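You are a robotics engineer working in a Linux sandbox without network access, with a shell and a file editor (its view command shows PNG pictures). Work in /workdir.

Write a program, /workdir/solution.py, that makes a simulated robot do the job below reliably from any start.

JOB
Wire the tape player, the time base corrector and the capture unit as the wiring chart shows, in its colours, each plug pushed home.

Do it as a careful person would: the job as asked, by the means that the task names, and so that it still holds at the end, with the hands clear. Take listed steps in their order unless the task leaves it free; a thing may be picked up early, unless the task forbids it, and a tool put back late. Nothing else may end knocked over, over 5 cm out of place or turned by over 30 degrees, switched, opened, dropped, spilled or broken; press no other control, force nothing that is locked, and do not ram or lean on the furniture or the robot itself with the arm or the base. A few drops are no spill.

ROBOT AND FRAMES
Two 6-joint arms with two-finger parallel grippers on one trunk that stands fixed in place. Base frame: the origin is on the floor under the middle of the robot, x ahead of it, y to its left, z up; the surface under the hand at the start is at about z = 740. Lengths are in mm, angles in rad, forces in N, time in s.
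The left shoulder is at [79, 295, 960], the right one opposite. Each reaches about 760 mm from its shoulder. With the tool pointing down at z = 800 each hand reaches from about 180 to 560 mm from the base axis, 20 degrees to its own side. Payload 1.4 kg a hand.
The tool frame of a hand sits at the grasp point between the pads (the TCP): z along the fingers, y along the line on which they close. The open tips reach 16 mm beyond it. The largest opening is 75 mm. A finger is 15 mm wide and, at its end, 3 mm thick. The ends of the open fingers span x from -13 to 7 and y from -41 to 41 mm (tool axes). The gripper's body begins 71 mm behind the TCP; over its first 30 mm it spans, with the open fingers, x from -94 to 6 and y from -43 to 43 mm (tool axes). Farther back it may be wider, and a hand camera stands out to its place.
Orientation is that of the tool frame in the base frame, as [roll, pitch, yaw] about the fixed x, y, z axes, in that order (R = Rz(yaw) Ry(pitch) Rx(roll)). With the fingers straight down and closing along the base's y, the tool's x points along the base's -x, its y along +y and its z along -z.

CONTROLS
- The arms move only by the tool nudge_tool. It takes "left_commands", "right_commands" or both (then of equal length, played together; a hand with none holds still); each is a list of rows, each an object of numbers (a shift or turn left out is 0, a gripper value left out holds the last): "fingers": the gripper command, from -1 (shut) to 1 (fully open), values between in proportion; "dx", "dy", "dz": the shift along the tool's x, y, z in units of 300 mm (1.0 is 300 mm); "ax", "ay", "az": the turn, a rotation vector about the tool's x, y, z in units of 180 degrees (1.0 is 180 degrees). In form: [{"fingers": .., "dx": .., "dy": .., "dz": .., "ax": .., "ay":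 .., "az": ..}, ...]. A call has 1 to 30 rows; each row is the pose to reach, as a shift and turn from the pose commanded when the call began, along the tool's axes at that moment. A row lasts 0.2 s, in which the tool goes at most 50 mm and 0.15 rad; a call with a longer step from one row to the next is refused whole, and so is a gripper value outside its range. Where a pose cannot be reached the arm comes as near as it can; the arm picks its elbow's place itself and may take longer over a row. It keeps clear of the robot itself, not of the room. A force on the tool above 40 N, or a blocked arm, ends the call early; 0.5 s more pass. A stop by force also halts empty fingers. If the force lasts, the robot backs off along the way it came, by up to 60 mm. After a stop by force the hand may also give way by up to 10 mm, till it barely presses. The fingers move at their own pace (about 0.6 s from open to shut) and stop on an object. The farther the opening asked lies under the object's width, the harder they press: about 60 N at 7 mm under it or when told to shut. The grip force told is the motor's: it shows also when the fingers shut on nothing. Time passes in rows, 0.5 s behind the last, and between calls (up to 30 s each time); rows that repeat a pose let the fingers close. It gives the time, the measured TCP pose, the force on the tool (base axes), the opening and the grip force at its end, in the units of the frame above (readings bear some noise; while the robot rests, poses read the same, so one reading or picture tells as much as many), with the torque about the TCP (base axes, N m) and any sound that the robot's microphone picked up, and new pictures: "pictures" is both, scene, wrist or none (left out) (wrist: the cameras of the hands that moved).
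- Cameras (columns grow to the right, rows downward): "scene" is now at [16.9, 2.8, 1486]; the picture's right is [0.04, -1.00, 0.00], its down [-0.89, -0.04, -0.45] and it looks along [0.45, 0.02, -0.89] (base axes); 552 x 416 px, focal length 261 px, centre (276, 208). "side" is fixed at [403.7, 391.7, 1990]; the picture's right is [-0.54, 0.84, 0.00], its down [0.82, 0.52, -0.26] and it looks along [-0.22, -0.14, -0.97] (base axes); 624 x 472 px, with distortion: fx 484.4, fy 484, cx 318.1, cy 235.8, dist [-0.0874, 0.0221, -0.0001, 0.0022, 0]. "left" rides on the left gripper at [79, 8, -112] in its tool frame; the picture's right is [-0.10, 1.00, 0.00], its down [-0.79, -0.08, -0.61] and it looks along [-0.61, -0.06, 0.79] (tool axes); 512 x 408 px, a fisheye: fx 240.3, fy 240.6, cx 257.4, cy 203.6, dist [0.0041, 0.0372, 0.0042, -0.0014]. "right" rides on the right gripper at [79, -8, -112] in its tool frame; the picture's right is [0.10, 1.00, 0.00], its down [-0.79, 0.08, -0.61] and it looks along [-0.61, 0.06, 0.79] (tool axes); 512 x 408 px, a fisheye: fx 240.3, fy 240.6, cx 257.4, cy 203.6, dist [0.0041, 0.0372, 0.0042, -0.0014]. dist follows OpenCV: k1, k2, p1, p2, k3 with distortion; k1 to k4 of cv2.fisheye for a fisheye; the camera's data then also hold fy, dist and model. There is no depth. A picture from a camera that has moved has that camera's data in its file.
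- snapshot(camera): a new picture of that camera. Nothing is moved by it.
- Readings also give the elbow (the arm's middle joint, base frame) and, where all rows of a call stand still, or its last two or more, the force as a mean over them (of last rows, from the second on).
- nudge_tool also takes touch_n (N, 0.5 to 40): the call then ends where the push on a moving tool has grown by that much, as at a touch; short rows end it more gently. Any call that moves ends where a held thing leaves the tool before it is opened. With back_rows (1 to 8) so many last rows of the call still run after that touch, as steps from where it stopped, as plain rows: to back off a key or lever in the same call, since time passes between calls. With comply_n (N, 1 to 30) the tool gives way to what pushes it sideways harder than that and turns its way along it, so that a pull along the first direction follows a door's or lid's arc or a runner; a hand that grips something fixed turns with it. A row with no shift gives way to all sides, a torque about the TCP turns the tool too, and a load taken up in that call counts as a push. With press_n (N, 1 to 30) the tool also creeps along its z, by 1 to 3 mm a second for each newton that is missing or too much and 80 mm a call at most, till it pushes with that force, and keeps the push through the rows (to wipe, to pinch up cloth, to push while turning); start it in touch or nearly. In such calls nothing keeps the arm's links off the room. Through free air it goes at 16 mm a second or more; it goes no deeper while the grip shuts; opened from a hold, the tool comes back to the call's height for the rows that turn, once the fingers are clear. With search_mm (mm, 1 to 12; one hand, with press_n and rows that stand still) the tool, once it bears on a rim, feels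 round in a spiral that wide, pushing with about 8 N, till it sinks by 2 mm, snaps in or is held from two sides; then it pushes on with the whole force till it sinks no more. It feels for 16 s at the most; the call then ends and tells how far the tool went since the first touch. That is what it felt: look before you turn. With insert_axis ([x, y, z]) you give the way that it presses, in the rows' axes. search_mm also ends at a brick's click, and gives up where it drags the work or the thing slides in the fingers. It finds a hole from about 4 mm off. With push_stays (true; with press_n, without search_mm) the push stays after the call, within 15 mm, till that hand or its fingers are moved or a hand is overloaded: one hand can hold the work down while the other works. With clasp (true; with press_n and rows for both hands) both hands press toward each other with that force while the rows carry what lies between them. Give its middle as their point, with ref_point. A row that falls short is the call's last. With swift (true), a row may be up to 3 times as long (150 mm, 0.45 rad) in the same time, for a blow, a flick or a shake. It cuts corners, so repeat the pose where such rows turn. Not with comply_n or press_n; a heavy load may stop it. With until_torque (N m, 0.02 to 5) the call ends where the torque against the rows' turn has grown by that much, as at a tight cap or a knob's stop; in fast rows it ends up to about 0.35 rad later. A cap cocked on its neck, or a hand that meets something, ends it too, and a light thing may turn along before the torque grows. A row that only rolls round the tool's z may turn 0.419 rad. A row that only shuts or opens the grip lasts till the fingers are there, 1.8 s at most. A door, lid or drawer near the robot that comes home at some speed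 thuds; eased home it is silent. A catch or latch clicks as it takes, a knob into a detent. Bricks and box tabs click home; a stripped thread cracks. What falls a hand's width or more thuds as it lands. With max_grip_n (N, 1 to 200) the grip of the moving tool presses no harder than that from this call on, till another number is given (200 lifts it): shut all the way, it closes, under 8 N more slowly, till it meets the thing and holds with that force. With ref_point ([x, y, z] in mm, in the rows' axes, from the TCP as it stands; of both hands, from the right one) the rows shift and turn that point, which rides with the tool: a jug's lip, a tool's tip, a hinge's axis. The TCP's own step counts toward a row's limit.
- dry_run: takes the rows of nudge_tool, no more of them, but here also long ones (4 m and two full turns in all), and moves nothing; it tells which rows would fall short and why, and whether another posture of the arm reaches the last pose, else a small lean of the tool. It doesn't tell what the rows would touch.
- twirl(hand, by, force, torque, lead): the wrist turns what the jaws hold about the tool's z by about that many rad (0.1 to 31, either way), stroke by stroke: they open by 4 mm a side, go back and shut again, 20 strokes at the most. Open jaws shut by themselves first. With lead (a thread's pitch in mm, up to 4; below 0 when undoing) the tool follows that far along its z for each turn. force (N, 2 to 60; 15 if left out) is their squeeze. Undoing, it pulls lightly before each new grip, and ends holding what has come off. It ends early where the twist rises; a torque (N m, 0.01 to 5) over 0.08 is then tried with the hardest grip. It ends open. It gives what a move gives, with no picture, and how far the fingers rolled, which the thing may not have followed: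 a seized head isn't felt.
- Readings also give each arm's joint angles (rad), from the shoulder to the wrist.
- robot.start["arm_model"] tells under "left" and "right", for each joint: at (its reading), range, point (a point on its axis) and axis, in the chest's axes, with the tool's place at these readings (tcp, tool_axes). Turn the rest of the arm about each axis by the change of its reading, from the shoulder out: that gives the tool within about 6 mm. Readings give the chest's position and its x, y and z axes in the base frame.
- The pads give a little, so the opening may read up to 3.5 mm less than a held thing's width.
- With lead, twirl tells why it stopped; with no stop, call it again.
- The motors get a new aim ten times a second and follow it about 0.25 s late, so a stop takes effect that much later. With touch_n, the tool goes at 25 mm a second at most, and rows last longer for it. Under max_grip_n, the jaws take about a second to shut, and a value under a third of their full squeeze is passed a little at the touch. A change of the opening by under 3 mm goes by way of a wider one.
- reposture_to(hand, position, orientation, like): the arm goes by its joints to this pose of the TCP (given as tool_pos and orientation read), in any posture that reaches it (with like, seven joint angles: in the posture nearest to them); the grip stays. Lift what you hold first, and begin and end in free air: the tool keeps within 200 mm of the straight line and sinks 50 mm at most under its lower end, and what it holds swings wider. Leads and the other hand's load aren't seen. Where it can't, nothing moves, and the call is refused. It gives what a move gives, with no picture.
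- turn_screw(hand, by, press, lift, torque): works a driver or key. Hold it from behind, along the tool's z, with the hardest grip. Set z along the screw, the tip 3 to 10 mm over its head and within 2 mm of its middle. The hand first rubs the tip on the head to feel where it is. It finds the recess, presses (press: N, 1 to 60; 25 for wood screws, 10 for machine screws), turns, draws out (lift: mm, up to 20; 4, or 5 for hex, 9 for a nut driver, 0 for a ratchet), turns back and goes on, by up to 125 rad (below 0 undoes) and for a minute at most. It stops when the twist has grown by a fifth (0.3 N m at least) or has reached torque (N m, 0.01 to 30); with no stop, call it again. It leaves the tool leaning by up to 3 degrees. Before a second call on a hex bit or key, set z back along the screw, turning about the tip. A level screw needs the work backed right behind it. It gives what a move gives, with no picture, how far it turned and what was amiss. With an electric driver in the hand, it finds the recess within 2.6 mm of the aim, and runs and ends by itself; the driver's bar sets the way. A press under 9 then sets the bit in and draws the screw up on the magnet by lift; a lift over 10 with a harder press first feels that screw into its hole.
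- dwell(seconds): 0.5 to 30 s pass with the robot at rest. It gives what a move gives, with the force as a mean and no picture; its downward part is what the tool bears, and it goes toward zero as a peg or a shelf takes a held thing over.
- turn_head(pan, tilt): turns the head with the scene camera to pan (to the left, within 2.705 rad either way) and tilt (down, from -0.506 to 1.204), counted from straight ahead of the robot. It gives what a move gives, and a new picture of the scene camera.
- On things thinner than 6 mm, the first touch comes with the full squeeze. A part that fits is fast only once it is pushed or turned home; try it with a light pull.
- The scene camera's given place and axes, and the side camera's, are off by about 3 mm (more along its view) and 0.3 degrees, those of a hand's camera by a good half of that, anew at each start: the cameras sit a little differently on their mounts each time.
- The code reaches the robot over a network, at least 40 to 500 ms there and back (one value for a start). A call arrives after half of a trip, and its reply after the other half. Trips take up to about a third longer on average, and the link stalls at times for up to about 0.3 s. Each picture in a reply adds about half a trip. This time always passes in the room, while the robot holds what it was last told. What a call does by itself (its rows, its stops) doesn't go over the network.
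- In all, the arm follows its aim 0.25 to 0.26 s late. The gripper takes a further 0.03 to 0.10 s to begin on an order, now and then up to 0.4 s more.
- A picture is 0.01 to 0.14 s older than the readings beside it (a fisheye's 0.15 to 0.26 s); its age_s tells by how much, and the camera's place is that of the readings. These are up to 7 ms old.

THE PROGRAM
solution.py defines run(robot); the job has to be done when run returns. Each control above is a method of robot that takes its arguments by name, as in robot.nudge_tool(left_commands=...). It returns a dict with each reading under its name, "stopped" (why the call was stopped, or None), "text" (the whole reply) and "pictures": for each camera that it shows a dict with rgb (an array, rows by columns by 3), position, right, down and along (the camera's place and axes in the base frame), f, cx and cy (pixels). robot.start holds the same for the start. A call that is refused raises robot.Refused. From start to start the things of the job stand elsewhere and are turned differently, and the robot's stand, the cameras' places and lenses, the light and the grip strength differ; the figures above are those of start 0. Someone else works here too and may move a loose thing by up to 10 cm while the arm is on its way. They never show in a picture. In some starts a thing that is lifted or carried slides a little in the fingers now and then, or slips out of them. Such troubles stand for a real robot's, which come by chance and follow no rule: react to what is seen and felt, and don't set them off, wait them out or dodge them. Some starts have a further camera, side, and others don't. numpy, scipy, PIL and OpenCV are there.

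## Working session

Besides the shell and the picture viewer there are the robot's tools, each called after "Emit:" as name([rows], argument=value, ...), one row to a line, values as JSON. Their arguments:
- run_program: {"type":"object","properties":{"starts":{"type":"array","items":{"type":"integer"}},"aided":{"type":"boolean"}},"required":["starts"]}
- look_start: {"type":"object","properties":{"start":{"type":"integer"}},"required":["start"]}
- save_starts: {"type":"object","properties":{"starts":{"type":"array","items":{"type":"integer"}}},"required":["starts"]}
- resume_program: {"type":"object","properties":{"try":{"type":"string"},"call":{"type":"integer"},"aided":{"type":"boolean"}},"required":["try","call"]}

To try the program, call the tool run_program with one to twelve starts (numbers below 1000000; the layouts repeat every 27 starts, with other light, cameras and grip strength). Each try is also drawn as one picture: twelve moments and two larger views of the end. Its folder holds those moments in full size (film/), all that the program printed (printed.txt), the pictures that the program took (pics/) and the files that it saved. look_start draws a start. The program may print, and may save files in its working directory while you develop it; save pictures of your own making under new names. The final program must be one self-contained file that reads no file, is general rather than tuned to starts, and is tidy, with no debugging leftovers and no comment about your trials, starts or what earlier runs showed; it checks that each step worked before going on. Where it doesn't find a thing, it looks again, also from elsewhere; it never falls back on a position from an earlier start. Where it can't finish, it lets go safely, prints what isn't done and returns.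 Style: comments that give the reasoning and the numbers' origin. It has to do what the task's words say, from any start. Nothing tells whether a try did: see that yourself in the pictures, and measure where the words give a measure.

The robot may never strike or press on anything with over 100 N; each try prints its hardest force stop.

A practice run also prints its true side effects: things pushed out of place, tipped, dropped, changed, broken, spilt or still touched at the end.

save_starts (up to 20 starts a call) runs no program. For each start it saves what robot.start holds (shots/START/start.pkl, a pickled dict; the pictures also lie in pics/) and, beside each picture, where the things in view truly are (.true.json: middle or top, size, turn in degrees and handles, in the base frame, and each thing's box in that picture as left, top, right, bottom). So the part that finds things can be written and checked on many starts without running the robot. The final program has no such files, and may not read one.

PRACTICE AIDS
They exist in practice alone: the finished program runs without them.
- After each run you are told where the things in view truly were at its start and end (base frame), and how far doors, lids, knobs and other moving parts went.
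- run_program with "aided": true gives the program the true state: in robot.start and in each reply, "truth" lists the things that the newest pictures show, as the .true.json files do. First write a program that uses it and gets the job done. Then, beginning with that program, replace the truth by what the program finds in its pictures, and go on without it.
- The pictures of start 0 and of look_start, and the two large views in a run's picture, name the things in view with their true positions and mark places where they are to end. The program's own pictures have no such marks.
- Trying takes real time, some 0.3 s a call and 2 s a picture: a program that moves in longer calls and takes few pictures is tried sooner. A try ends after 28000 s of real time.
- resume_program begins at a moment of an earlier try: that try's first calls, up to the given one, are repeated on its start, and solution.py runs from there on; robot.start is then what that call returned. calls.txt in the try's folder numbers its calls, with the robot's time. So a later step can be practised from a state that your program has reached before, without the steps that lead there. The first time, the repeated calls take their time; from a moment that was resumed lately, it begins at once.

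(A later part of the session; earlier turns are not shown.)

```bash
cd /workdir/dev; cat parts/45_room.py parts/50_rig.py
```

```text
# ---------------------------------------------------------------- room for the hand

PLATE_X, PLATE_Z = 162.0, 860.0  # front and top of the plate that carries the arms, as dry_run reports them
CHART = (-900, -125, -400, 185, 1005)  # the chart stands left of the row; a box as in clearance(), with 20 mm to spare
TABLE_FRONT, TABLE_RIGHT = 255.0, 730.0  # the table's edges: in front of the row, and along it


def hand_outline(opening, held=None):
    """Points on the hand, and on the plug in it, in tool axes."""
    h = opening / 2
    # Cross-sections (z, from x, to x, half width) of gripper, camera and wrist, from the pictures.
    solids = [[(-101, -94, 30, 45), (-71, -94, 6, 45), (-50, -68, 6, min(h + 25, 45)), (-23, -40, 6, h + 14),
               (-5, -27, 6, h + 6), (16, -13, 7, h + 3)],
              [(-135, 60, 100, 22), (-106, 60, 100, 22)],
              [(-260, -85, 5, 45), (-101, -85, 5, 45)]]
    points = [] if held is None else list(held.at(np.linspace(BOOT_END, held.length, 5)))
    for sections in map(np.array, solids):
        for z in np.linspace(sections[0, 0], sections[-1, 0], 11):
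            x0, x1, half = (np.interp(z, sections[:, 0], column) for column in sections.T[1:])
            points += product(np.linspace(x0, x1, 5), (-half, 0, half), [z])
    return np.array(points)


def clearance(row, p, R, outline):
    """Least distance (mm) of the outline from the robot's plate, the chart, the units and the plugs in them."""
    points = p + outline @ R.T
    s, out, z = row.local(points)
    boxes = [CHART] + [(s0, s1, -UNIT_DEPTH, 0, TABLE_Z + height) for s0, s1, height, _, _ in UNITS]
    boxes += [(SOCKET_S[i] - 8, SOCKET_S[i] + 8, 0, 55, SOCKET_Z + 8) for i in row.plugged]
    gaps = [np.max([s0 - s, s - s1, back - out, out - front, z - top], 0) for s0, s1, back, front, top in boxes]
    return min(np.min(gaps), np.maximum(points[:, 0] - PLATE_X, z - PLATE_Z).min())


def on_open_table(row, points):
    """Which of these places are table that a loose plug can lie on."""
    s, out, _ = row.local(points)
    beside = (s < UNITS[0][0] - 8) | (s > UNITS[-1][1] + 8)
    return (((out > 4) | beside & (out > -UNIT_DEPTH)) & (out < TABLE_FRONT + 15) & (s < TABLE_RIGHT)
            & ((s > CHART[1] - 15) | (out > CHART[3] - 15)) & (s > CHART[1] - 120) & (points[..., 0] > PLATE_X))


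class Clutter:
    """A map of where a picture shows cables or plugs on the table."""

    STEP, CORNER = 2.0, np.array([200.0, -400.0])

    def __init__(self, view):
        y, x = np.meshgrid(np.arange(400) * self.STEP + self.CORNER[1], np.arange(200) * self.STEP + self.CORNER[0])
        places = np.stack([x, y, np.full_like(x, TABLE_Z + 2)], -1)
        top = view.sample(view.rgb, places)
        contrast = np.abs(np.log((top + 10.0) / (cv2.medianBlur(top, 21) + 10.0))).max(2)
        self.map = np.where(view.sample(view.free, places) > 0.9, np.clip(contrast / 0.1 - 0.8, 0, 1), 0.12)

    def around(self, plug):
        """How much of the table is covered where the plug would lie and the fingers would land."""
        along, across = np.meshgrid(np.arange(-14, plug.length, 2.0), np.arange(-22, 23, 2.0))
        places = plug.at(along) + across[..., None] * np.cross(UP, plug.axis)
        i, j = np.clip((places[..., :2] - self.CORNER) / self.STEP, 0, np.array(self.map.shape) - 1).astype(int).T
        return self.map[i, j].mean()


# ---------------------------------------------------------------- choosing a grasp

# A plug is put in with the fingers this far from upright. Steeper, and the gripper's
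# front would meet the panel; flatter, and the camera would come near the table.
PLUG_TILT = np.radians(35)
OPENING = 28.0
# Places along a plug (mm) for the pads. Only held at the body's rear can it be plugged in, for
# the collar must stand out beyond the fingertips. The others serve where something is in the way.
REAR, MIDDLE, FRONT, BOOT, PIN = 7.5, 11.5, 22.0, -12.0, 44.0


class Grasp(namedtuple("Grasp", "arm turn tilt lean along room", defaults=[6.0])):
    """A way to take a plug: the hand's heading less the plug's, its tilt and lean, the place held, and mm to spare."""

    @property
    def settled(self):
        """The grasp once the pads have turned the plug parallel to them and the hand is upright again."""
        return Grasp(self.arm, round(self.turn / np.pi) * np.pi, self.tilt, 0.0, self.along)

    @property
    def risk(self):
        """0 for a plain grasp on the body; about 1 for each thing that makes grasps fail now and then."""
        return 4 * abs(self.lean) + (6 - self.room) / 8 + 0.5 * (not 0 < self.along < BODY_END)

    def pose(self, plug, opening=OPENING):
        """The tool's pose with the pads on the plug and a fingertip at the level of its underside."""
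        R = hand_axes(plug.heading + self.turn, self.tilt, self.lean)
        drop = 5.5 * abs(R[2, 0]) + (opening / 2 + 3) * abs(R[2, 1])  # of the lowest corner, below the tip's middle
        return plug.at(self.along) - R @ [1, 0, 16 - (BODY_RADIUS - 0.5 - drop) / -R[2, 2]], R


# Where a plug is to go: its socket, the clutter on the way, the place that its cable comes from and how far it reaches.
Errand = namedtuple("Errand", "socket clutter source reach")


def hoisting_pose(arm, place, length):
    """The hand's pose that has a lead of this length hanging 40 mm clear over a place; None if that is out of reach.

    The arm only gets so high with the fingers slanting upward, and then the cable leaves them straight down.
    """
    p = np.r_[place[:2], TABLE_Z + length + 40]
    for tilt in np.radians([120, 135, 105, 90]):
        R = hand_axes(heading_of(p - arm.base), tilt)
        if arm.reaches(p, R, 0.03):
            return p, R
    return None


class Planner:
    """Chooses how to take a plug, and where to put it down if no hand can plug it in from there.

    The last joint turns only 118 degrees either way, and the long leads cross from one
    arm's reach to the other's; so many plugs have to be laid down once on their way.
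    """

    def __init__(self, rig):
        self.row, self.arms = rig.row, list(rig.arms.values())
        self.outline = hand_outline(OPENING)

    def allows(self, grasp, plug, margin=0.1):
        """Whether the hand can come down on the plug with this much joint margin (rad)."""
        p, R = grasp.pose(plug)
        return (all(clearance(self.row, p + rise * UP, R, self.outline) > grasp.room for rise in (0, 40, 80))
                and grasp.arm.reaches(p, R, margin) and grasp.arm.reaches(p + 90 * UP, R, 0.0))

    def leans(self, socket):
        """For each arm that reaches the socket, the least lean with which it does; the best arm first."""
        found = {}
        place = self.row.point(SOCKET_S[socket])
        for lean, arm in product(np.radians([0, 12, 24]), sorted(self.arms, key=lambda a: -a.sign * place[1])):
            R = hand_axes(self.row.heading, PLUG_TILT, -arm.sign * lean)
            if arm not in found and all(arm.reaches(place + 11 * UP - out * self.row.inward, R, 0.15) for out in (15, 90)):
                found[arm] = -arm.sign * lean
        return found

    def direct(self, plug, arms, turns=(0, -6, 6, -12, 12)):
        """A grasp after which one of these arms can put the plug in, or None."""
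        grasps = (Grasp(arm, turn, PLUG_TILT, 0.0, REAR) for turn in np.radians(turns) for arm in arms)
        return next((grasp for grasp in grasps if self.allows(grasp, plug)), None)

    def any_grasps(self, plug, along, room, arms, flips):
        """The ways to take the plug at this place along it, the plainest first."""
        grasps = []
        for lean, turn in ((0, 0), (0, -12), (0, 12), (0, -25), (0, 25), *product((10, -10, 18, -18), (0, -20, 20))):
            for tilt, flip, arm in product((15, -8, 35), flips, arms):
                grasp = Grasp(arm, *np.radians([flip + turn, tilt, lean]), along, room)
                if all(other.settled != grasp.settled for other in grasps) and self.allows(grasp, plug):
                    grasps.append(grasp)
        return grasps

    def resting_place(self, colour, grasps, errand):
        """One of the grasps, and a free place where it can lay the plug for a direct grasp; or None."""
        goal, arms, spots = self.row.point(SOCKET_S[errand.socket], 120), list(self.leans(errand.socket)), []
        for out, y, turn in product((85, 105, 130, 155), np.arange(-325, 326, 25), np.radians([0, -35, 35, -65, 65])):
            joint = self.row.point(self.row.local([0, y, 0])[0], out, LYING_Z)
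            spot = Plug(colour, joint, direction(self.row.heading + turn))
            # Once let go, the plug swings most of the way into line with its stiff cable.
            swing = np.clip(wrap(heading_of(joint - errand.source) - self.row.heading), -1.5, 1.5) - turn
            if np.linalg.norm(joint - errand.source) < errand.reach and abs(swing) < 1.7:
                cost = 12 * errand.clutter.around(spot) + np.linalg.norm(joint - goal) / 300 + 0.4 * abs(swing)
                spots.append((cost + abs(out - 120) / 150, spot, swing))
        least, best = np.inf, None
        for cost, spot, swing in sorted(spots, key=lambda s: s[0]):
            if cost + min(grasp.risk for grasp in grasps) > least:
                break
            grasp = next((grasp for grasp in grasps if self.allows(grasp.settled, spot)), None)
            if grasp:
                cost += grasp.risk + 0.8 * sum(not self.direct(spot.moved(0, part * swing * UP), arms, (0,)) for part in (0, 0.8))
                if cost < least:
                    least, best = cost, (grasp, spot)
        return best

    def plan(self, plug, errand, failures, rooms, hoister=None):
        """A grasp and the place to lay the plug down (None: plug it in); or None if it can't be taken.

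        After failures at this plug, such as a cable lying across it, other places along it are tried.
        An arm that is to hoist the lead must have the cable behind its fingers, or it would fall over them.
        """
        arms, flips = ([hoister], [0]) if hoister else (self.arms, [0, 180])
        grasp = self.direct(plug, [arm for arm in self.leans(errand.socket) if arm in arms]) if failures < 1 else None
        if grasp:
            return grasp, None
        for room, along in product(rooms, np.roll([MIDDLE, BOOT, PIN if plug.length > PIN else FRONT], -failures)):
            grasps = self.any_grasps(plug, along, room, arms, flips)
            plan = grasps and self.resting_place(plug.colour, grasps, errand)
            if plan:
                return plan
        return None


# ---------------------------------------------------------------- moving and looking

ROW_STEP, ROW_TURN = 30.0, 0.10  # per row; friction take-up is added, and the limits are 50 mm and 0.15 rad


class Rig:
    """The robot with both arms calibrated against the row of units."""

    def __init__(self, robot):
        self.robot = robot
        self.arms = {side: Arm(robot.start, side) for side in SIDES}
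        self.row = Row(self.arms.values())
        self.heard = ""  # every sound so far

    def send(self, arm, aims, fingers=None, touching=False, **options):
        """Plays joint-angle commands as rows, and keeps track of where the command stands."""
        p0, R0 = arm.chain(arm.aim)[:2]
        rows = []
        for aim in aims:
            p, R = arm.chain(aim)[:2]
            values = np.r_[R0.T @ (p - p0) / 300, rotvec(R0.T @ R) / np.pi]
            rows.append(dict(zip(("dx", "dy", "dz", "ax", "ay", "az"), values.tolist())))
        if fingers is not None:
            rows[0]["fingers"] = float(np.clip(fingers / 37.5 - 1, -1, 1))
        reply = self.robot.nudge_tool(**{arm.side + "_commands": rows}, **options)
        self.heard += str(reply.get("heard", ""))
        before = arm.q
        for each in self.arms.values():
            each.read(reply)
        went = arm.q - before
        arm.sense = np.where(np.abs(went) > 0.003, np.sign(went), arm.sense)
        arm.aim = arm.q if reply["stopped"] else aims[-1]
        slack = arm.aim - arm.q
        if not touching and not reply["stopped"]:
            # In free air a joint that moved trails its command by its friction. What it trails more or less
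            # corrects both that figure and the reckoned command, which goes astray over long ways.
            moved = (np.abs(went) > 0.005) & (np.abs(slack) > 0.3 * arm.lag)
            arm.sense = np.where(moved, np.sign(slack), arm.sense)
            surprise = moved * (slack - arm.lag * arm.sense)
            far = np.abs(went).max() > 0.1
            if not far:
                arm.lag = np.clip(arm.lag + 0.1 * surprise * arm.sense, 0.7 * FRICTION, 1.4 * FRICTION)
            arm.aim = arm.q + np.clip(slack - (0.7 if far else 0.4) * surprise, -1.4 * arm.lag, 1.4 * arm.lag)
        note("send", arm.side, len(aims), "slack", np.degrees(slack), "F", arm.force, "w", arm.width, reply["stopped"])  #DEV
        return reply

    def aims_along(self, arm, path):
        """Commands that lead the joints along a path of angles in spite of their friction."""
        aims, slack, last, mark = [arm.aim], arm.aim - arm.q, arm.q, arm.q
        for q in path:
            way = np.where(np.abs(q - mark) > 0.003, np.sign(q - mark), 0)
            mark = np.where(way, q, mark)
            taken_up = np.where(way, arm.lag * way, slack)  # a joint that turns round first crosses its dead band
            for goal in ([last + taken_up] if np.abs(taken_up - slack).max() > 0.012 else []) + [q + taken_up]:
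                aims += self.steps(arm, aims[-1], goal)
            slack, last = taken_up, q
        return aims[1:]

    def path_to(self, arm, poses, step=ROW_STEP):
        """Joint angles along straight lines through the poses, and the worst miss."""
        (p0, R0), q, path, worst = arm.pose(), arm.q, [], 0.0
        for p1, R1 in poses:
            turn = rotvec(R1 @ R0.T)
            count = int(max(np.linalg.norm(p1 - p0) / step, np.linalg.norm(turn) / ROW_TURN)) + 1
            for t in np.arange(1, count + 1) / count:
                q, miss = arm.solve(p0 + t * (p1 - p0), rot(t * turn) @ R0, q)
                path.append(q)
                worst = max(worst, miss)
            p0, R0 = p1, R1
        return path, worst

    def follow(self, arm, path, fingers=None, **options):
        """Moves along a path of joint angles; gives the last reply."""
        while True:
            for count in range(14, 0, -1):  # as much of it as fits into one call
                aims = self.aims_along(arm, path[:count])[:28]
                if len(aims) < 28:
                    break
            path = path[count:]
            reply = self.send(arm, aims + aims[-1:] * min(3, 30 - len(aims)), fingers, **options)  # and come to rest
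            if reply["stopped"] or not path:
                return reply

    def move(self, arm, *poses, fingers=None, within=None, step=ROW_STEP, **options):
        """Moves through poses (position, axes); with within (mm), corrects until it is that near."""
        reply = self.follow(arm, self.path_to(arm, poses, step)[0], fingers, **options)
        p, R = poses[-1]
        for _ in range(5 if within else 0):
            at, axes = arm.pose()
            note("  off", at - p, np.degrees(rotvec(axes @ R.T)))  #DEV
            if reply["stopped"] or max(np.linalg.norm(at - p), 60 * np.linalg.norm(rotvec(axes @ R.T))) < within:
                break
            reply = self.follow(arm, [arm.solve(p, R)[0]], **options)
        return reply

    def travel(self, arm, p, R, fingers=None, held=None, high=False):
        """Goes up, across and down to a pose, by the lowest way that keeps clear; gives whether it got there.

        A lead is a springy loop. Carried low, it sweeps other leads before it, even off the table.
        Carried high, it trails behind; so that is the way while its other end is loose.
        """
        p0, R0 = arm.pose()
        outline = hand_outline(max(arm.width, fingers or 0), held)
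        ends = np.array([stance_of(R0), stance_of(R)])
        for stance, at in zip(ends, (p0, p)):  # the hand must turn the way that its last joint can
            bearing = heading_of(at - arm.base)
            stance[0] = bearing + wrap(stance[0] - bearing)
        best = None
        for height, detour in product((950, 1030, 900, 850) if high else (810, 860, 910, 1030), (False, True)):
            first, last = (np.r_[at[:2], max(at[2], height)] for at in (p0, p))
            if high:  # trail the loose end well clear of the panels
                last -= max(130 - self.row.local(p)[1], 0) * self.row.inward
            middle = (first + last) / 2
            if detour:  # through the free strip between the robot and the row
                middle[:2] = 340, 0.6 * middle[1]
            path, miss = self.path_to(arm, [(first, R0), (middle, hand_axes(*ends.mean(0))), (last, R), (p, R)])
            aloft = [pose for pose in map(arm.pose, path) if pose[0][2] > height - 15]
            room = min([clearance(self.row, *pose, outline) for pose in aloft], default=0)
            jump = np.abs(np.diff([arm.q] + path, axis=0)).max()  # large where the arm would have to flip over
            merit = min(room, 15) - max(miss - 15, 0) / 3 - 100 * max(jump - 0.4, 0)
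            if best is None or merit > best[0] + 3:
                best = merit, path
                note("  way", height, detour, "room", room, "miss", miss, "jump", jump)  #DEV
            if merit > 12:
                break
        return not self.follow(arm, best[1], fingers)["stopped"]

    def push(self, arm, stages, at):
        """Leads the tool through stages (position, axes, force in N) while it bears on something at the point at.

        The joints are springs, the wrist's so soft that 10 N would pitch the hand by 13 degrees.
        So each is wound up by just the torque it will have to bear, and by its friction.
        """
        q, way, aims = arm.q, np.zeros(6), [arm.aim]
        for p, R, force in stages:
            last, q = q, arm.solve(p, R, q)[0]
            if np.abs(q - last).max() > 5e-4:
                way = np.clip((q - last) / (0.3 * np.abs(q - last).max()), -1, 1)
            _, _, axes, points = arm.real_chain(q)
            torque = np.cross(axes, at - points) @ force / 1000
            aims += self.steps(arm, aims[-1], q + arm.lag * way + torque / STIFFNESS)
        return self.send(arm, (aims[1:] + aims[-1:] * 2)[:30], touching=True)

    def relax(self, arm):
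        """Takes all strain off the arm where it stands."""
        self.send(arm, self.steps(arm, arm.aim, arm.q) + [arm.q], touching=True)

    @staticmethod
    def steps(arm, start, goal):
        """Commands from start to goal, each within a row's limits of the one before."""
        count = 1
        while True:
            aims = np.linspace(start, goal, count + 1)
            poses = [arm.chain(aim)[:2] for aim in aims]
            worst = max(max(np.linalg.norm(p1 - p0) / 47, np.linalg.norm(rotvec(R0.T @ R1)) / 0.14)
                        for (p0, R0), (p1, R1) in zip(poses, poses[1:]))
            if worst <= 1:
                return list(aims[1:])
            count = int(count * worst) + 1

    def grip(self, arm, opening, **options):
        """Sets the fingers (mm) and waits for them."""
        return self.send(arm, [arm.aim] * 3, opening, touching=True, **options)

    def look(self, arm, calibrate=True, search=False):
        """A picture from the hand at rest; whatever it shows of the row improves the calibration."""
        view = View(self.robot.snapshot(camera=arm.side)["pictures"][arm.side], arm)
        view.marks = self.row.fix(view, search) if calibrate else 0
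        view.row_place, view.cal = self.row.place, arm.cal.copy()  #DEV
        note("look", arm.side, view.marks, "tcp", view.tcp, view=view)  #DEV
        return view
```

```bash
cd /workdir/dev; cat parts/60_hands.py
```

```text
# ---------------------------------------------------------------- taking, laying down, plugging in

BODY_GRIP = (10.0, 15.5)  # the 14 mm body reads 12.5 between the soft pads; with a cable beside it, 16 or more
EMPTY_GRIP = 1.5
GENTLE_GRIP = 10  # N
SEATED = 29.0  # from the panel to the joint of a plug that is home


def holds(arm):
    return arm.width > EMPTY_GRIP


def holds_body(arm):
    return BODY_GRIP[0] < arm.width < BODY_GRIP[1]


def plugs_near(view, plug, radius):
    return find_plugs(view, lambda points: np.linalg.norm((points - plug.middle)[:, :2], axis=1) < radius)


def refit_held(view, held):
    """The plug in the hand, measured anew across the line of sight; only a touch can tell how far off it is."""
    plug = held.carried_to(view.tcp, view.tool)
    side = view.tool[:, 1]
    lift = unit(np.cross(plug.middle - view.eye, side))
    # It may have slid, so first seek the black boot amid the body, which is bright in red light whatever its colour.
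    shifts = np.arange(-14, 15)
    boot = [plug.at(along) + across * side for along, across in product((-5, -3, -1), (-1.5, 0, 1.5))]
    top = np.cross(side, plug.axis) * np.sign(np.cross(side, plug.axis)[2])
    body = [plug.joint + 5.5 * way for way in (side, -side, top, unit(top + side), unit(top - side))]
    boot, body = (view.sample(view.smooth, points + shifts[:, None, None] * lift)[..., 0] for points in (boot, body))
    contrast = np.log(np.sort(body, 1)[:, 1] + 10) - np.log(boot.mean(1) + 10)
    plug = plug.moved(shifts[np.argmax(contrast - 0.01 * np.abs(shifts))] * lift, 0 * UP)
    return fit_plug(view, plug, [1.5 * side, 2 * lift], []).relative_to(view.tcp, view.tool)


class Hands:
    """Moves single plugs."""

    def __init__(self, rig, planner):
        self.rig, self.row, self.planner = rig, rig.row, planner

    def let_go(self, arm, opening=26.0):
        """Takes the strain off the arm, opens the fingers a little and lifts them clear."""
        self.rig.relax(arm)
        self.rig.grip(arm, opening)
        p, R = arm.pose()
        self.rig.move(arm, (p + 25 * UP, R), (p + 60 * UP - 10 * self.row.inward, R), step=12)

    def close(self, arm, fits):
        """Shuts the fingers gently, and firmly only if they fit what they should hold.

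        The full squeeze would shoot out a plug that is caught askew or together with a cable.
        """
        for force in (GENTLE_GRIP, 200):
            self.rig.grip(arm, 0, max_grip_n=force)
            note("grip", arm.width)  #DEV
            if not fits(arm):
                self.rig.look(arm, calibrate=False)  #DEV
                return False
            self.rig.relax(arm)
        return True

    def touch_down(self, arm, p, R):
        """Comes down to a pose on the table, the last 6 mm slowly."""
        self.rig.move(arm, (p + 6 * UP, R), within=2.5, step=8, touching=True)
        self.rig.move(arm, (p, R), step=2, touching=True)

    def pick(self, plug, grasp):
        """Takes a plug from the table.

        Gives the outcome ("held", "gone" or "failed") and the plug's pose in the hand.
        Unless it is held, the fingers are open and clear.
        """
        rig, arm = self.rig, grasp.arm
        p, R = grasp.pose(plug)
        if not rig.travel(arm, p + 95 * UP, R, fingers=OPENING):
            return "failed", None
        high = rig.look(arm)
        seen = [other for other in plugs_near(high, plug, 55) if other.score > DOUBTFUL]
        same = [other for other in seen if other.colour == plug.colour and other.axis @ plug.axis > 0.8 and other.score > SURE]
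        note("hover", plug, seen)  #DEV
        if not same:
            return "gone", None
        nearest = min(same, key=lambda other: np.linalg.norm(other.middle - plug.middle))
        planned, plug = plug, fit_pitch(high, fit_lying(high, nearest))
        # As far as there is room, follow the plug's heading as seen now, and its pitch, which the pads keep.
        pitch = np.clip(plug.pitch, -0.17, 0.17) * (grasp.along == REAR)
        ways = product((0.0, min(grasp.room, 0) - 4), (0, wrap(planned.heading - plug.heading)), (pitch, pitch / 2, 0))
        grasps = (grasp._replace(room=room, turn=grasp.turn + turn, tilt=grasp.tilt + tilt) for room, turn, tilt in ways)
        grasp = next((grasp for grasp in grasps if self.planner.allows(grasp, plug, 0.03)), None)
        if grasp is None:
            return "gone" if np.linalg.norm(plug.middle - planned.middle) > 15 else "failed", None
        # Beside another plug, open only so far that the finger enters the groove between the two.
        # A leaning hand opens little, or its upper finger would stay above the plug.
        spacing = min([np.linalg.norm(other.middle - plug.middle) for other in seen if other is not nearest], default=99)
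        opening = 22.0 if grasp.lean else float(np.clip(2 * spacing - 20, 21, OPENING))
        p, R = grasp.pose(plug, opening)
        rig.move(arm, (p + 24 * UP, R), fingers=opening, within=2.5)
        plug, disagreement = triangulate(high, rig.look(arm, calibrate=False), plug)
        note("low", plug, disagreement)  #DEV
        if disagreement > 5 or not -10 < plug.joint[2] - LYING_Z < 25:  # it has been moved meanwhile
            rig.move(arm, (p + 60 * UP, R))
            return "gone", None
        p, R = grasp.pose(plug, opening)
        self.touch_down(arm, p - 3 * UP, R)  # the arm is soft: aimed too low, it only rests lightly on the table
        note("down", (arm.pose()[0] - p) @ hand_axes(stance_of(R)[0], 0) * [-1, 1, -1], arm.force)  #DEV
        if not self.close(arm, holds_body if grasp.along == REAR else lambda arm: EMPTY_GRIP < arm.width < BODY_GRIP[1]):
            self.let_go(arm, opening)
            return "failed", None
        # Closing has centred the plug between the pads and set it parallel to them.
        held = plug.relative_to(*arm.pose())
        axis = unit(held.axis * [1, 0, 1])
        held = Plug(held.colour, held.at(grasp.along) * [1, 0, 1] - axis * grasp.along, axis)
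        if grasp.along == REAR:
            prior = held  #DEV
            held = refit_held(rig.look(arm, calibrate=False), held)
            note("HELD", prior.joint, prior.axis, held.joint, arm.width)  #DEV
            _LOG.setdefault("held", []).append((len(_LOG["views"]) - 1, prior.__dict__, held.__dict__))  #DEV
        return "held", held

    def hoist(self, arm, held, top, axes):
        """Lifts a whole lead by the plug in the hand, and lowers it till its other plug leans on the table.

        That frees it from under other leads, and lands the loose plug well away from the table's edge.
        """
        p, R = arm.pose()
        top = top + 55 * (axes @ held.axis) * [1, 1, 0]  # the cable runs on for some 55 mm before it hangs straight
        self.rig.move(arm, (np.r_[p[:2], 980], R), (top, axes))
        probe(self.rig, "TOP", arm)  #DEV
        self.rig.move(arm, (top - 75 * UP, axes), step=2.8)  # slowly: a swinging plug then touches down in mid-swing
        probe(self.rig, "LOW", arm)  #DEV

    def lay_down(self, grasp, held, spot, high):
        """Carries the plug to a place on the table and leaves it there. Gives where it should be."""
        rig, arm = self.rig, grasp.arm
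        R = hand_axes(spot.heading + grasp.settled.turn, grasp.tilt)
        p = spot.middle - R @ held.middle
        p[2] = max(p[2], TABLE_Z - (hand_outline(14) @ R.T)[:, 2].min() - 1)
        if rig.travel(arm, p + 30 * UP, R, held=held, high=high) and holds(arm):
            rig.look(arm)
            self.touch_down(arm, p, R)
        plug = held.carried_to(*arm.pose())
        note("LAID", plug, arm.width)  #DEV
        self.put_away(arm)
        return plug

    def put_away(self, arm):
        """Lowers what the hand may still hold to the table, out in front of the row, and lets go."""
        p, R = arm.pose()
        if holds(arm) and p[2] > TABLE_Z + 28:
            s, out, _ = self.row.local(p)
            self.rig.relax(arm)
            self.rig.move(arm, *[(self.row.point(s, max(out, 115), z), R) for z in (p[2], TABLE_Z + 20)], step=12, touching=True)
        self.let_go(arm)

    def finish(self, arm, outcome):
        """Lets go of a plug that is in its socket, and lays down one that isn't."""
        note("OUTCOME", outcome)  #DEV
        if outcome in ("home", "partly"):
            self.let_go(arm)
        else:
            self.put_away(arm)
        return outcome

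    def plug_in(self, arm, held, socket, high):
        """Puts the held plug into a socket and lets go; gives the outcome of the Insertion."""
        return self.finish(arm, Insertion(self.rig, arm, held, socket, self.planner.leans(socket)[arm]).run(high))

    def take_plugged(self, arm, socket, short):
        """Takes hold of a plug that sticks in a socket, short (mm) of its seat; gives its Insertion, or None."""
        rig, lean = self.rig, self.planner.leans(socket)[arm]
        plug = Plug(SOCKETS[socket][1], self.row.point(SOCKET_S[socket], SEATED + short), self.row.inward)
        R = hand_axes(self.row.heading, PLUG_TILT, lean)
        p = plug.at(REAR - 2) - R @ [1, 0, 10]
        if rig.travel(arm, p + 45 * UP, R, fingers=OPENING):
            rig.look(arm)
            rig.move(arm, (p + 20 * UP, R), within=2.5)
            rig.move(arm, (p, R), within=2.5, step=8)
            if self.close(arm, holds_body):
                return Insertion(rig, arm, plug.relative_to(*arm.pose()), socket, lean)
        return None

    def push_home(self, arm, socket, short):
        """Pushes on a plug that sticks short (mm) of its seat; failing that, puts it in anew."""
        insertion, outcome = self.take_plugged(arm, socket, short), "partly"
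        if insertion and insertion.drive():
            outcome = "home"
        elif insertion and insertion.withdraw():
            outcome = insertion.run(high=False)
        note("PUSHED", socket, short)  #DEV
        return self.finish(arm, outcome)

    def unplug(self, arm, socket):
        """Pulls a plug out; gives its pose in the hand, or None if it stays where it is."""
        insertion = self.take_plugged(arm, socket, 0)
        if insertion and insertion.withdraw():
            self.rig.move(arm, insertion.pose(0, max(insertion.tip()[1], 30), 5))
            return insertion.held
        self.let_go(arm)
        return None


class Insertion:
    """Puts the plug in one hand into one socket.

    The joints stick and slip, so the tip lands some 2 mm from its aim, and the hole
    takes it only from about 1.5 mm off. Rubbing it round a small spiral closes that gap.
    """

    # Where to centre the spiral (mm to the right and up), try after try.
    AIMS = [(0, 0), (0, -3.5), (0, 3.5), (3.5, -1), (-3.5, -1), (0, -7), (0, 7)]
    # Under a push the links bend, so that the tip is read this much deeper and higher than it is (mm/N).
    FLEX_IN, FLEX_UP = 0.3, 0.18

    def __init__(self, rig, arm, held, socket, lean):
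        self.rig, self.row, self.arm, self.held, self.socket, self.lean = rig, rig.row, arm, held, socket, lean
        self.snaps = rig.heard.count("snap")

    @property
    def snapped(self):
        """Whether the plug has been heard to snap into its seat."""
        return self.rig.heard.count("snap") > self.snaps

    def pose(self, right, gap, up):
        """The tool's pose that has the plug square to the panel and its tip so far from the socket's mouth."""
        R = hand_axes(self.row.heading, PLUG_TILT, self.lean)
        R = rot(np.cross(R @ self.held.axis, self.row.inward)) @ R
        return self.row.point(SOCKET_S[self.socket] + right, gap, SOCKET_Z + up) - R @ self.held.tip, R

    def tip(self):
        """The inverse of pose(), for the arm as it stands."""
        place = self.row.local(self.held.carried_to(*self.arm.pose()).tip)
        return np.array(place) - [SOCKET_S[self.socket], 0, SOCKET_Z]

    def true_gap(self):
        return self.tip()[1] - self.FLEX_IN * self.arm.force @ self.row.inward

    def push(self, stages):
        """Leads the tip through stages (place, force)."""
        stages = [(*self.pose(*place), force) for place, force in stages]
        self.rig.push(self.arm, stages, self.row.point(SOCKET_S[self.socket]))

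    def press(self, step, *forces):
        """Presses straight on, aiming step (mm) deeper; gives how far the tip went."""
        before = self.tip()
        self.push([(before - [0, step, 0], force * self.row.inward) for force in forces])
        note("  press", forces, "tip", self.tip(), "F", self.arm.force)  #DEV
        return before[1] - self.tip()[1]

    def land(self, right, up):
        """Sets the tip lightly on the panel; gives whether the plug is still in the fingers."""
        rig, arm = self.rig, self.arm
        for gap, within in ((20, None), (6, 2.5)):
            rig.move(arm, self.pose(right, gap, up), within=within)
            if not holds_body(arm):
                return False
            self.held = refit_held(rig.look(arm), self.held)
        rig.move(arm, self.pose(right, -3, up), touching=True)
        note("LAND", self.socket, right, up, "tip", self.tip(), "held", self.held.joint)  #DEV
        for _ in range(3):  # a push that meets nothing carries the soft wrist some 4 mm a newton
            if self.press(0.6, 1, 2) < 3.5:
                break
        return holds_body(arm)

    def rub(self, right, up):
        """Three widening turns, 3 mm out, at 4 N. The tip sticks unless it is also pushed along its way."""
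        gap, across, stages = self.tip()[1], direction(self.row.heading - np.pi / 2), []
        for k in range(26):
            cos, sin, part = np.cos(k * np.pi / 4), np.sin(k * np.pi / 4), min(1, (k + 2) / 22)
            place = right + 3 * part * cos, gap, up + 4 * self.FLEX_UP + 3 * part * sin
            stages.append((place, 4 * self.row.inward + 1.4 * (1 + part) * (cos * UP - sin * across)))
        self.push(stages)
        note("  rub tip", self.tip(), "F", self.arm.force)  #DEV

    def square(self):
        """With the pin in the hole, a tip that seems too high or low shows that the plug's pitch was misjudged."""
        error = self.tip()[2] + self.FLEX_UP * self.arm.force @ self.row.inward
        if abs(error) > 2.5:
            plug = self.held.carried_to(*self.arm.pose())
            self.held = Plug(plug.colour, plug.joint, plug.tip - error * UP - plug.joint).relative_to(*self.arm.pose())
            note("SQUARE", error)  #DEV

    def drive(self, panel=-np.inf):
        """Pushes ever harder while the plug doesn't advance; gives whether it snapped in (that takes 9 to 15 N)."""
        force = 6
        for _ in range(16):
            if self.snapped or force > 21 or not holds_body(self.arm):
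                break
            if self.press(3, force) < 1.5:
                force += 3
                if self.true_gap() < panel - 4:
                    self.square()
        return self.snapped

    def withdraw(self):
        """Pulls the plug straight out; gives whether it came."""
        for force in (4, 7, 10, 13, 16, 16, 16):
            if self.true_gap() < 3:
                self.press(-6, -force)
        self.rig.relax(self.arm)
        return self.true_gap() > 0

    def run(self, high):
        """Gives "home", "partly" (it sticks in the socket), "missed" or "lost"."""
        rig, arm = self.rig, self.arm
        if rig.travel(arm, *self.pose(0, 40, 12), held=self.held, high=high) and holds_body(arm):
            self.held = refit_held(rig.look(arm), self.held)
        else:
            return "lost"
        for right, up in self.AIMS:
            if not self.land(right, up):
                return "lost"
            panel = self.true_gap()
            self.rub(right, up)
            if self.drive(max(panel, -3)):
                note("HOME", self.socket, self.held.colour, arm.side, "panel %.1f end %.1f" % (panel, self.true_gap()))  #DEV
                return "home"
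            if not holds_body(arm):
                return "lost"
            rig.relax(arm)
            note("NOSNAP panel %.1f end %.1f" % (panel, self.true_gap()), self.tip())  #DEV
            if self.true_gap() < panel - 12:  # a long pin is well in, and the fingertips have met the panel
                return "partly"
            rig.move(arm, self.pose(right, self.tip()[1] + 20, up), touching=True)
            note("  back", self.tip(), "F", arm.force)  #DEV
            if self.true_gap() < panel - 3:  # it withstands a light pull
                return "partly"
            if panel < -10:  # the plug has slid back, so that the fingertips meet the panel first
                break
        return "missed"
```

```bash
cd /workdir/dev; cat parts/70_job.py
```

```text
# ---------------------------------------------------------------- the job

# The wiring chart: each lead's colour and its sockets from left to right. The short leads go
# first, for they lie on top. Then the half of the table where the lead is looked for first,
# which also tells the two yellow leads apart.
WIRING = [("yellow", "player VIDEO OUT", "corrector VIDEO IN", "left"),
          ("yellow", "corrector VIDEO OUT", "capture VIDEO IN", "right"),
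          ("red", "player R OUT", "capture R IN", "right"),
          ("white", "player L OUT", "capture L IN", "left")]
LENGTHS = {"yellow": 460.0, "red": 712.0, "white": 712.0}  # of a hanging lead, from the fingers to its lower tip
SLACK = 130.0  # so much of that goes into the plugs and the bends behind them
SOCKET_NAMES = [s[0] for s in SOCKETS]


class Lead:
    """A lead, and what is known of how it lies."""

    def __init__(self, colour, left, right, side):
        self.colour, self.length, self.sockets = colour, LENGTHS[colour], [SOCKET_NAMES.index(n) for n in (left, right)]
        self.side = SIDES[side]  # where its trailing plug lies
        self.leading = self.trailing = None  # places of the plug that goes in first, and of the other
        self.failed, self.refuted = [], []  # places where a grasp failed, and where a plug turned out to be none

    def far_socket(self, side):
        """The socket to fill first, so that the lead is drawn out along the table and its other plug lies free."""
        return self.sockets[side > 0]

    def distance(self, place):
        return min(np.linalg.norm((place - end)[:2]) for end in (self.leading, self.trailing) if end is not None)


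def count_near(places, plug):
    return sum(np.linalg.norm(plug.middle - place) < 15 for place in places)


class Job:
    def __init__(self, robot):
        self.rig = Rig(robot)
        self.row, self.planner = self.rig.row, Planner(self.rig)
        self.hands = Hands(self.rig, self.planner)
        self.leads = [Lead(*line) for line in WIRING]
        self.home = {}  # for each plug that has snapped in, the number of pops heard till then

    def park(self, arm):
        """High and to its own side: above the chart and out of the other arm's way."""
        p = np.array([230, 400 * arm.sign, 1045])
        for _ in range(2):
            if np.linalg.norm(arm.pose()[0] - p) > 60:
                self.rig.travel(arm, p, hand_axes(0, 0))

    def use(self, arm):
        for other in self.rig.arms.values():
            if other is not arm:
                self.park(other)

    def calibrate(self, arm):
        """Looks at the row with this hand until it is recognised."""
        self.use(arm)
        for x, y, z, tilt in ((340, 120, 910, 33), (330, 0, 900, 33), (330, 220, 920, 30), (300, 60, 960, 15)):
            self.rig.move(arm, (np.array([x, y * arm.sign, z]), hand_axes(0, np.radians(tilt))))
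            if self.rig.look(arm, search=True).marks >= 6:
                return True
        return False

    def look_from(self, p, tilt):
        """A picture from near p, by the arm on that side, with the hand square to the row."""
        arm = self.rig.arms["left" if p[1] > 0 else "right"]
        self.use(arm)
        R, outline = hand_axes(self.row.heading, tilt), hand_outline(75)
        for _ in range(30):
            if clearance(self.row, p, R, outline) > 15 and arm.reaches(p, R, 0.05):
                break
            p = p + 15 * unit([320, 100 * arm.sign, 920] - p)
        self.rig.travel(arm, p, R, fingers=75)
        return self.rig.look(arm)

    def survey(self, place):
        """A picture of the table round a place, which it has just short of the fingertips."""
        return self.look_from(np.r_[np.clip(place[0] - 10, 240, 460), place[1], 900], 0.0)

    def anchors(self, lead):
        return [socket for socket in lead.sockets if socket in self.row.plugged]

    def loose_plugs(self, view, lead):
        """The plugs of a lead that a picture shows lying on the table, best first."""
        seated = view.pixels(self.row.point(SOCKET_S[list(self.row.plugged)], SEATED + 4))

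        def counts(points):
            apart = np.linalg.norm(view.pixels(points)[:, None] - seated, axis=2).min(1, initial=99)
            return on_open_table(self.row, points) & (apart > 8)

        twins = [twin for twin in self.leads if twin.colour == lead.colour and len(self.anchors(twin)) < 2]
        return [plug for plug in find_plugs(view, counts)
                if plug.colour == lead.colour and plug.score > DOUBTFUL and on_open_table(self.row, plug.at(COLLAR_END))
                and min(twins, key=lambda twin: twin.distance(plug.middle)) is lead]

    def sightings(self, lead):
        """Yields a lead's loose plugs with the picture that shows them, looking from ever more places."""
        anchored = bool(self.anchors(lead))
        near = SOCKET_S[lead.far_socket(-lead.side)]
        ways = [(-60, 210), (100, 150), (-120, 70), (250, 130), (0, 30), (200, 220), (400, 130), (550, 130)]
        places = [self.row.point(near + lead.side * way, out) for way, out in ways[:4 if anchored else None]]
        doubtful = []
        for place in [lead.leading] * (lead.leading is not None and not anchored) + [lead.trailing] + places:
            view = self.survey(place)
            plugs = self.loose_plugs(view, lead)
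            note("survey", place, plugs)  #DEV
            sure = [plug for plug in plugs if plug.score > SURE + 0.03 and count_near(lead.refuted, plug) < 2]
            if sure:
                yield [fit_lying(view, plug) for plug in sure[:3]], view
            doubtful += [(plug, view) for plug in plugs if plug not in sure and not count_near(lead.refuted, plug)]
        if len(lead.refuted) < (1 if anchored else 4):
            for plug, view in sorted(doubtful, key=lambda d: -d[0].score):
                yield [fit_lying(view, plug)], view  # the hand looks again from close by before it takes anything

    def landing(self, lead, side, out):
        """Where to land a hoisted lead's loose plug, so that little slack is left once the far socket is filled."""
        return self.row.point(SOCKET_S[lead.far_socket(side)] - side * 0.75 * lead.length, np.clip(out, 90, 145), TABLE_Z)

    def plan_for(self, lead, plug, clutter, rooms):
        """How to move one plug of a lead on: (plug, grasp, spot, socket, landing or None); or None."""
        failures, anchors = count_near(lead.failed, plug), self.anchors(lead)
        s, out, _ = self.row.local(plug.middle)
        socket, source, ways = lead.far_socket(lead.side), lead.trailing, [(None, None)]
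        if failures > 2:
            return None
        if anchors:
            socket, source = sum(lead.sockets) - anchors[0], self.row.point(SOCKET_S[anchors[0]], 60)
        elif lead.leading is None or lead.distance(plug.middle) < np.linalg.norm((plug.middle - lead.leading)[:2]):
            source = self.landing(lead, lead.side, out)
            ways = [(arm, source) for arm in self.planner.arms
                    if arm.sign * plug.middle[1] > -40 and hoisting_pose(arm, source, lead.length)] + ways
        for hoister, landing in ways:
            plan = self.planner.plan(plug, Errand(socket, clutter, source, lead.length - SLACK), failures, rooms, hoister)
            if plan:
                return (plug, *plan, socket, landing)
        return None

    def choose(self, lead):
        """Looks for the lead's loose plugs, and gives the best plan for one of them, or None."""
        anchored = bool(self.anchors(lead))

        def cost(plan):
            plug, grasp, _, _, landing = plan
            if anchored or lead.leading is not None:  # go on with the plug last handled
                return np.linalg.norm(plug.middle - (lead.trailing if anchored else lead.leading))
            # With the inner plug ahead, the lead's own curve turns both plugs toward the panels.
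            return grasp.risk + count_near(lead.failed, plug) + 2 * (landing is None) + self.row.local(plug.middle)[1] / 40

        cramped = []
        for plugs, view in self.sightings(lead):
            clutter = Clutter(view)
            if anchored:
                plugs = [min(plugs, key=lambda plug: np.linalg.norm(plug.middle - lead.trailing))]
            plans = [self.plan_for(lead, plug, clutter, (6.0, -2.0)) for plug in plugs[:2]]
            if any(plans):
                return min(filter(None, plans), key=cost)
            cramped += [(plug, clutter) for plug in plugs if not anchored]
        # The hand's outline is drawn some 5 mm too large. Use that up only if there is no other way.
        return next(filter(None, (self.plan_for(lead, plug, clutter, [-9.0]) for plug, clutter in cramped[:4])), None)

    def deliver(self, lead, grasp, held, spot, socket, landing):
        """Takes the held plug to its socket, or to a spot on the way there."""
        arm, loose = grasp.arm, not self.anchors(lead)
        lead.failed, lead.refuted = [], []
        if landing is not None:
            self.hands.hoist(arm, held, *hoisting_pose(arm, landing, lead.length))
            lead.trailing = landing + 45 * unit(self.row.point(SOCKET_S[socket], 120, TABLE_Z) - landing)
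        if spot is not None:
            place = self.hands.lay_down(grasp, held, spot, high=loose).middle
        else:
            outcome = self.hands.plug_in(arm, held, socket, high=loose)
            place = arm.pose()[0]
            self.record(socket, outcome)
            if outcome == "partly":
                self.secure([socket])
        if loose:
            lead.leading = place
            probe(self.rig, "END", arm)  #DEV
        else:
            lead.trailing = place

    def advance(self, lead):
        """Tries to move a loose plug of the lead on; gives False if there is none that a hand can take."""
        plan = self.choose(lead)
        if not plan:
            return False
        plug, grasp, spot, socket, landing = plan
        note("PLAN", socket, plug, np.round(self.row.local(plug.middle)[:2]), grasp.arm.side, np.degrees(grasp[1:4]), grasp.along, spot, "room", grasp.room, "HOIST" * (landing is not None))  #DEV
        self.use(grasp.arm)
        outcome, held = self.hands.pick(plug, grasp)
        if outcome == "held":
            self.deliver(lead, grasp, held, spot, socket, landing)
        else:
            note("PICK FAILED", outcome)  #DEV
            (lead.failed if outcome == "failed" else lead.refuted).append(plug.middle)
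        return True

    def retrieve(self, lead):
        """Gets back a plug that hangs over the table's edge or lies out of reach, by hoisting the lead by its other end."""
        for anchor, side in product(self.anchors(lead), (lead.side, -lead.side)):
            landing, socket = self.landing(lead, side, 120), lead.far_socket(side)
            for arm in self.planner.leans(anchor):
                grasp, spot = Grasp(arm, 0.0, PLUG_TILT, 0.0, REAR), None
                if not hoisting_pose(arm, landing, lead.length):
                    continue
                if arm not in self.planner.leans(socket):
                    clutter = Clutter(self.survey(self.row.point(ROW_MIDDLE, 130)))
                    plan = self.planner.resting_place(lead.colour, [grasp], Errand(socket, clutter, landing, lead.length - SLACK))
                    if not plan:
                        continue
                    spot = plan[1]
                note("HAUL", anchor, arm.side, "to", socket, spot)  #DEV
                self.use(arm)
                held = self.hands.unplug(arm, anchor)
                if held:
                    self.record(anchor, "missed")
                    lead.side = side
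                    self.deliver(lead, grasp, held, spot, socket, landing)
                else:
                    self.secure([anchor])
                return True
        return False

    def connect(self, lead):
        """Plugs in both ends of a lead, as far as that can be done in a dozen moves."""
        retrievals = 0
        for _ in range(12):
            if len(self.anchors(lead)) == 2:
                break
            if not self.advance(lead):
                retrievals += 1
                if retrievals > 2 or not self.retrieve(lead):
                    break

    def record(self, socket, outcome):
        self.home.pop(socket, None)
        self.row.plugged.discard(socket)
        if outcome in ("home", "partly"):
            self.row.plugged.add(socket)
        if outcome == "home":
            self.home[socket] = self.rig.heard.count("pop")
        for lead in self.leads:
            if socket in lead.sockets and len(self.anchors(lead)) == 1:
                lead.side = 1 if self.anchors(lead)[0] == lead.sockets[1] else -1
                if socket not in self.row.plugged:
                    lead.trailing = self.row.point(SOCKET_S[socket], 90)

    def inspect(self, sockets):
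        """How far (mm) the plug in each of these neighbouring sockets stands short of home; None where there is none."""
        view = self.look_from(self.row.point(SOCKET_S[sockets].mean(), 35, 875), np.radians(15))
        plugged, self.row.plugged = self.row.plugged, set()
        rings = [s for s, z in self.row.match_marks(view, 3)[0] if z == SOCKET_Z]
        self.row.plugged, found = plugged, {}
        for socket in sockets:
            colour = SOCKETS[socket][1]
            joints = self.row.point(SOCKET_S[socket], SEATED + np.arange(-3, PINS[colour][0]))
            scores = template_scores(view, joints, np.tile(self.row.inward, (len(joints), 1)))[colour]
            # The long pin is hidden, so every plug is drawn with the short one.
            plug = fit_plug(view, Plug("yellow", joints[scores.argmax()], self.row.inward),
                            [2 * self.row.inward, np.cross(UP, self.row.inward)], [])
            empty = SOCKET_S[socket] in rings and scores.max() < 0.5
            found[socket] = None if empty else self.row.local(plug.joint)[1] - SEATED
            note("INSPECT", socket, view.marks, "ring", SOCKET_S[socket] in rings, "score", float(scores.max()), int(scores.argmax()) - 3, found[socket], f"V{view.n}")  #DEV
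        return found

    def secure(self, sockets):
        """Looks at the plugs in neighbouring sockets, and pushes on any that hasn't snapped in or stands out."""
        for attempt in range(3):
            loose = []
            for socket, short in self.inspect(sockets).items():
                # A seated plug is seen from 2 mm too deep to 1 mm short. One that is torn from its seat pops.
                limit = 3.5 if self.home.get(socket) == self.rig.heard.count("pop") else 1.5
                if short is None:
                    self.record(socket, "missed")
                elif socket not in self.home or short > limit:
                    self.record(socket, "partly")
                    loose.append((socket, short))
            for socket, short in loose if attempt < 2 else []:
                arm = next(iter(self.planner.leans(socket)))
                self.use(arm)
                self.record(socket, self.hands.push_home(arm, socket, short))
            sockets = [socket for socket, _ in loose if socket in self.row.plugged]
            if not sockets:
                break

    def wire(self):
        if not all(self.calibrate(self.rig.arms[side]) for side in ("right", "left")):
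            return
        for lead in self.leads:
            lead.trailing = self.row.point(ROW_MIDDLE - 260 * lead.side, 130)
        for _ in range(3):  # what one lead hinders may work once the others are out of the way
            before = set(self.home)
            for lead in self.leads:
                self.connect(lead)
            for group in ([0, 1], [3, 4], [5, 6], [7, 8]):
                if self.row.plugged & set(group):
                    self.secure([socket for socket in group if socket in self.row.plugged])
            if len(self.home) == 2 * len(self.leads) or set(self.home) == before:
                break


def run(robot):
    job = Job(robot)
    try:
        job.wire()
    except robot.Refused as refusal:
        print(f"Stopped, because the robot refused a move: {refusal}")
        note("REFUSED", _tb.format_exc())  #DEV
        for arm in job.rig.arms.values():
            if arm.width < OPENING:
                job.hands.put_away(arm)
    for arm in job.rig.arms.values():
        job.park(arm)
    missing = [SOCKET_NAMES[socket] for lead in job.leads for socket in lead.sockets if socket not in job.home]
    print("Not done: no plug is home in " + ", ".join(missing) + "." if missing else "All four leads are plugged home.")
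```

View /workdir/start0/pics/000_scene.png

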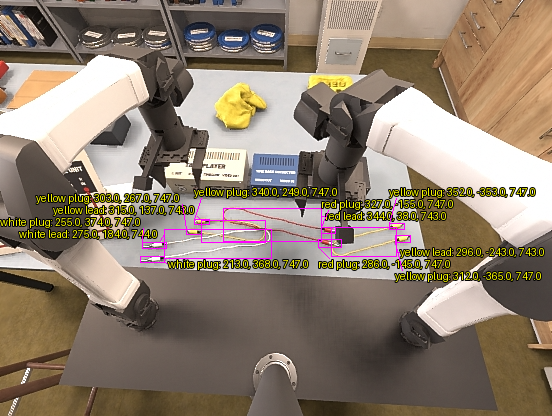

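```bash
cd /workdir/dev; cat t.sh b.sh s.sh vw.py h2.py; ls /workdir /workdir/tries 2>/dev/null | head -60
```

```text
#!/bin/bash
# t.sh RUN [maxchars]: one-paragraph story of a run
grep -h "PLAN\|FAILED\|OUTCOME\|NOSNAP\|PUSHED\|HAUL\|heard: [tp]\|passed its limit\|rror\|REFUSED\|] grip \|left the tool\|robot's body" /workdir/runs/$1/notes.txt | python3 -c "
import sys,re
o=[]
for l in sys.stdin:
    c=l[1:].split()[0]; l=l.split('] ',1)[1].strip(); n=re.findall(r'-?\d+\.?\d*',l); f=[float(x) for x in n]
    if l.startswith('PLAN'):
        col=re.search('<(.)',l).group(1); a='L' if 'left' in l else 'R'
        o.append(f'\n[{c}] {n[0]}{col} s{f[7]:.0f},{f[8]:.0f} h{f[4]:.0f} q{f[6]:.2f} {a}'+'^'*('HOIST' in l)+(f' ({f[9]:.0f},{f[10]:.0f},{f[11]:.0f})@{f[12]:.0f}'+(f'r{f[-1]:.0f}' if f[-1]<6 else '')+f'>{f[13]:.0f},{f[14]:.0f},h{f[16]:.0f}' if l.count('<')>1 else ''))
    elif l.startswith('grip'): o.append('w%.0f'%f[0] if not 11<f[0]<15 else '')
    elif 'NOSNAP' in l: o.append('x%.0f'%f[1])
    elif 'passed its' in l: o.append(f'FORCE{f[1]:.0f}@{c}' if f[1] else '')
    elif 'left the tool' in l: o.append('SLIP@'+c)
    elif 's body' in l: o.append('BODY@'+c if not o[-1].startswith('BODY') else '')
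    elif 'heard' in l: o.append(l.split('heard: ')[1].upper()+'@'+c)
    elif 'OUTCOME' in l or 'FAILED' in l: o.append(l.split()[-1])
    else: o.append(l[:28])
    o=[x for x in o if x]
s=' '.join(x for x in o if x).replace(' \n','\n')
s=re.sub(r'\n\[\d+\] (\d.) [^\n>]* [LR](\^?) home(?=\n|$)',r' |\1\2 ok',s)
print('$1',s[:${2:-1500}])"
#!/bin/bash
# b.sh RUN: where second plugs were found
for k in 3 6 8 0; do echo -n "$k: "; for f in /workdir/runs/$1_*/notes.txt; do grep -h "PLAN $k " $f | head -1 | python3 -c "
import sys,re
for l in sys.stdin:
    f=[float(x) for x in re.findall(r'-?\d+\.?\d*',l.split('] ',1)[1])]; print(f'({f[7]:.0f},{f[8]:.0f},h{f[4]:.0f})',end=' ')"; done; echo; done
#!/bin/bash
# s.sh RUN [pattern] [width] : key lines of a run's notes
grep -h "${2:-PLAN\|FAILED\|OUTCOME\|LAID\|NOSNAP\|PUSHED\|TEXT\|rror\|REFUSED}" /workdir/runs/$1/notes.txt | grep -v "TEXT stops so far\|heard: snap$\|arm was blocked; the comm" | sed 's/  */ /g; s/ p-\?0\.[0-9]//g; s/ 747\. \]/]/g; s/\. / /g; s/\.\]/]/g; s/\[ /[/g; s/ s0\.00//g; s/ None None//; s/\([0-9][0-9][0-9]\)\.[0-9]*/\1/g; s/yellow/Y/g; s/white/W/g; s/ red/ R/g; s/<red/<R/g' | cut -c1-${3:-150}
# vw.py RUN v1 v2 ... [-s scale] [-n cols] [-c half] : sheet of logged views (upright)
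from u import *
import sys
a=sys.argv[1:]; opt={'-s':1.0,'-n':3,'-c':0}
for k in opt:
    if k in a: i=a.index(k); opt[k]=float(a[i+1]); del a[i:i+2]
ims=[];lab=[]
for x in a:
    if '_start' in x: L=pickle.load(open(f'/workdir/runs/{x}/log.pkl','rb')); r=x; continue
    v=L['views'][int(x)]; im=v['rgb'][::-1,::-1]; h=int(opt['-c'])
    if h: im=im[max(215-h,0):215+h,256-h:256+h]
    ims.append(im); lab.append(f"{r[9:]} V{x} c{v['call']} {v['side'][0]}")
sheet(ims,'vw.png',int(opt['-n']),lab,opt['-s'])
import pickle,time,sys
from u import *
from sol import *
import sol
class Stub:
    def __init__(s,st): s.start=st
class NoClutter:
    def around(s,p): return 0.0
for n in map(int,sys.argv[1:]):
    st=pickle.load(open(f'/workdir/shots/{n}/start.pkl','rb')); job=Job(Stub(st)); row=job.row
    row.place=pickle.load(open('rows27.pkl','rb'))[n]
    P=[Plug(col,cc-d*(14 if col=='yellow' else 24),d) for col,cc,d in plugs0(n)]
    o=[]
    for lead in job.leads:
        lead.trailing=row.point(ROW_MIDDLE-260*lead.side,130)
        for pl in sorted(P,key=lambda p:row.local(p.middle)[1]):
            s,out,_=row.local(pl.middle)
            if pl.colour!=lead.colour or (s<270)!=(lead.side>0): continue
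            t=time.time(); r=job.plan_for(lead,pl,NoClutter(),(6.,-2.))
            d='None' if not r else f"{r[1].arm.side[0]}{'H' if r[4] is not None else '-'} r{r[1].risk:.1f}"+(f">{row.local(r[2].joint)[0]:.0f},h{np.degrees(r[2].heading):.0f}" if r[2] else '')
            o.append(f"{lead.colour[0]}{out:.0f}:{d}({time.time()-t:.0f}s)")
        row.plugged|=set(lead.sockets)
    print(n,np.round(row.place[:2]),*o,flush=True)
/workdir:
dev
pics
runs
shots
solution.py
start0
```

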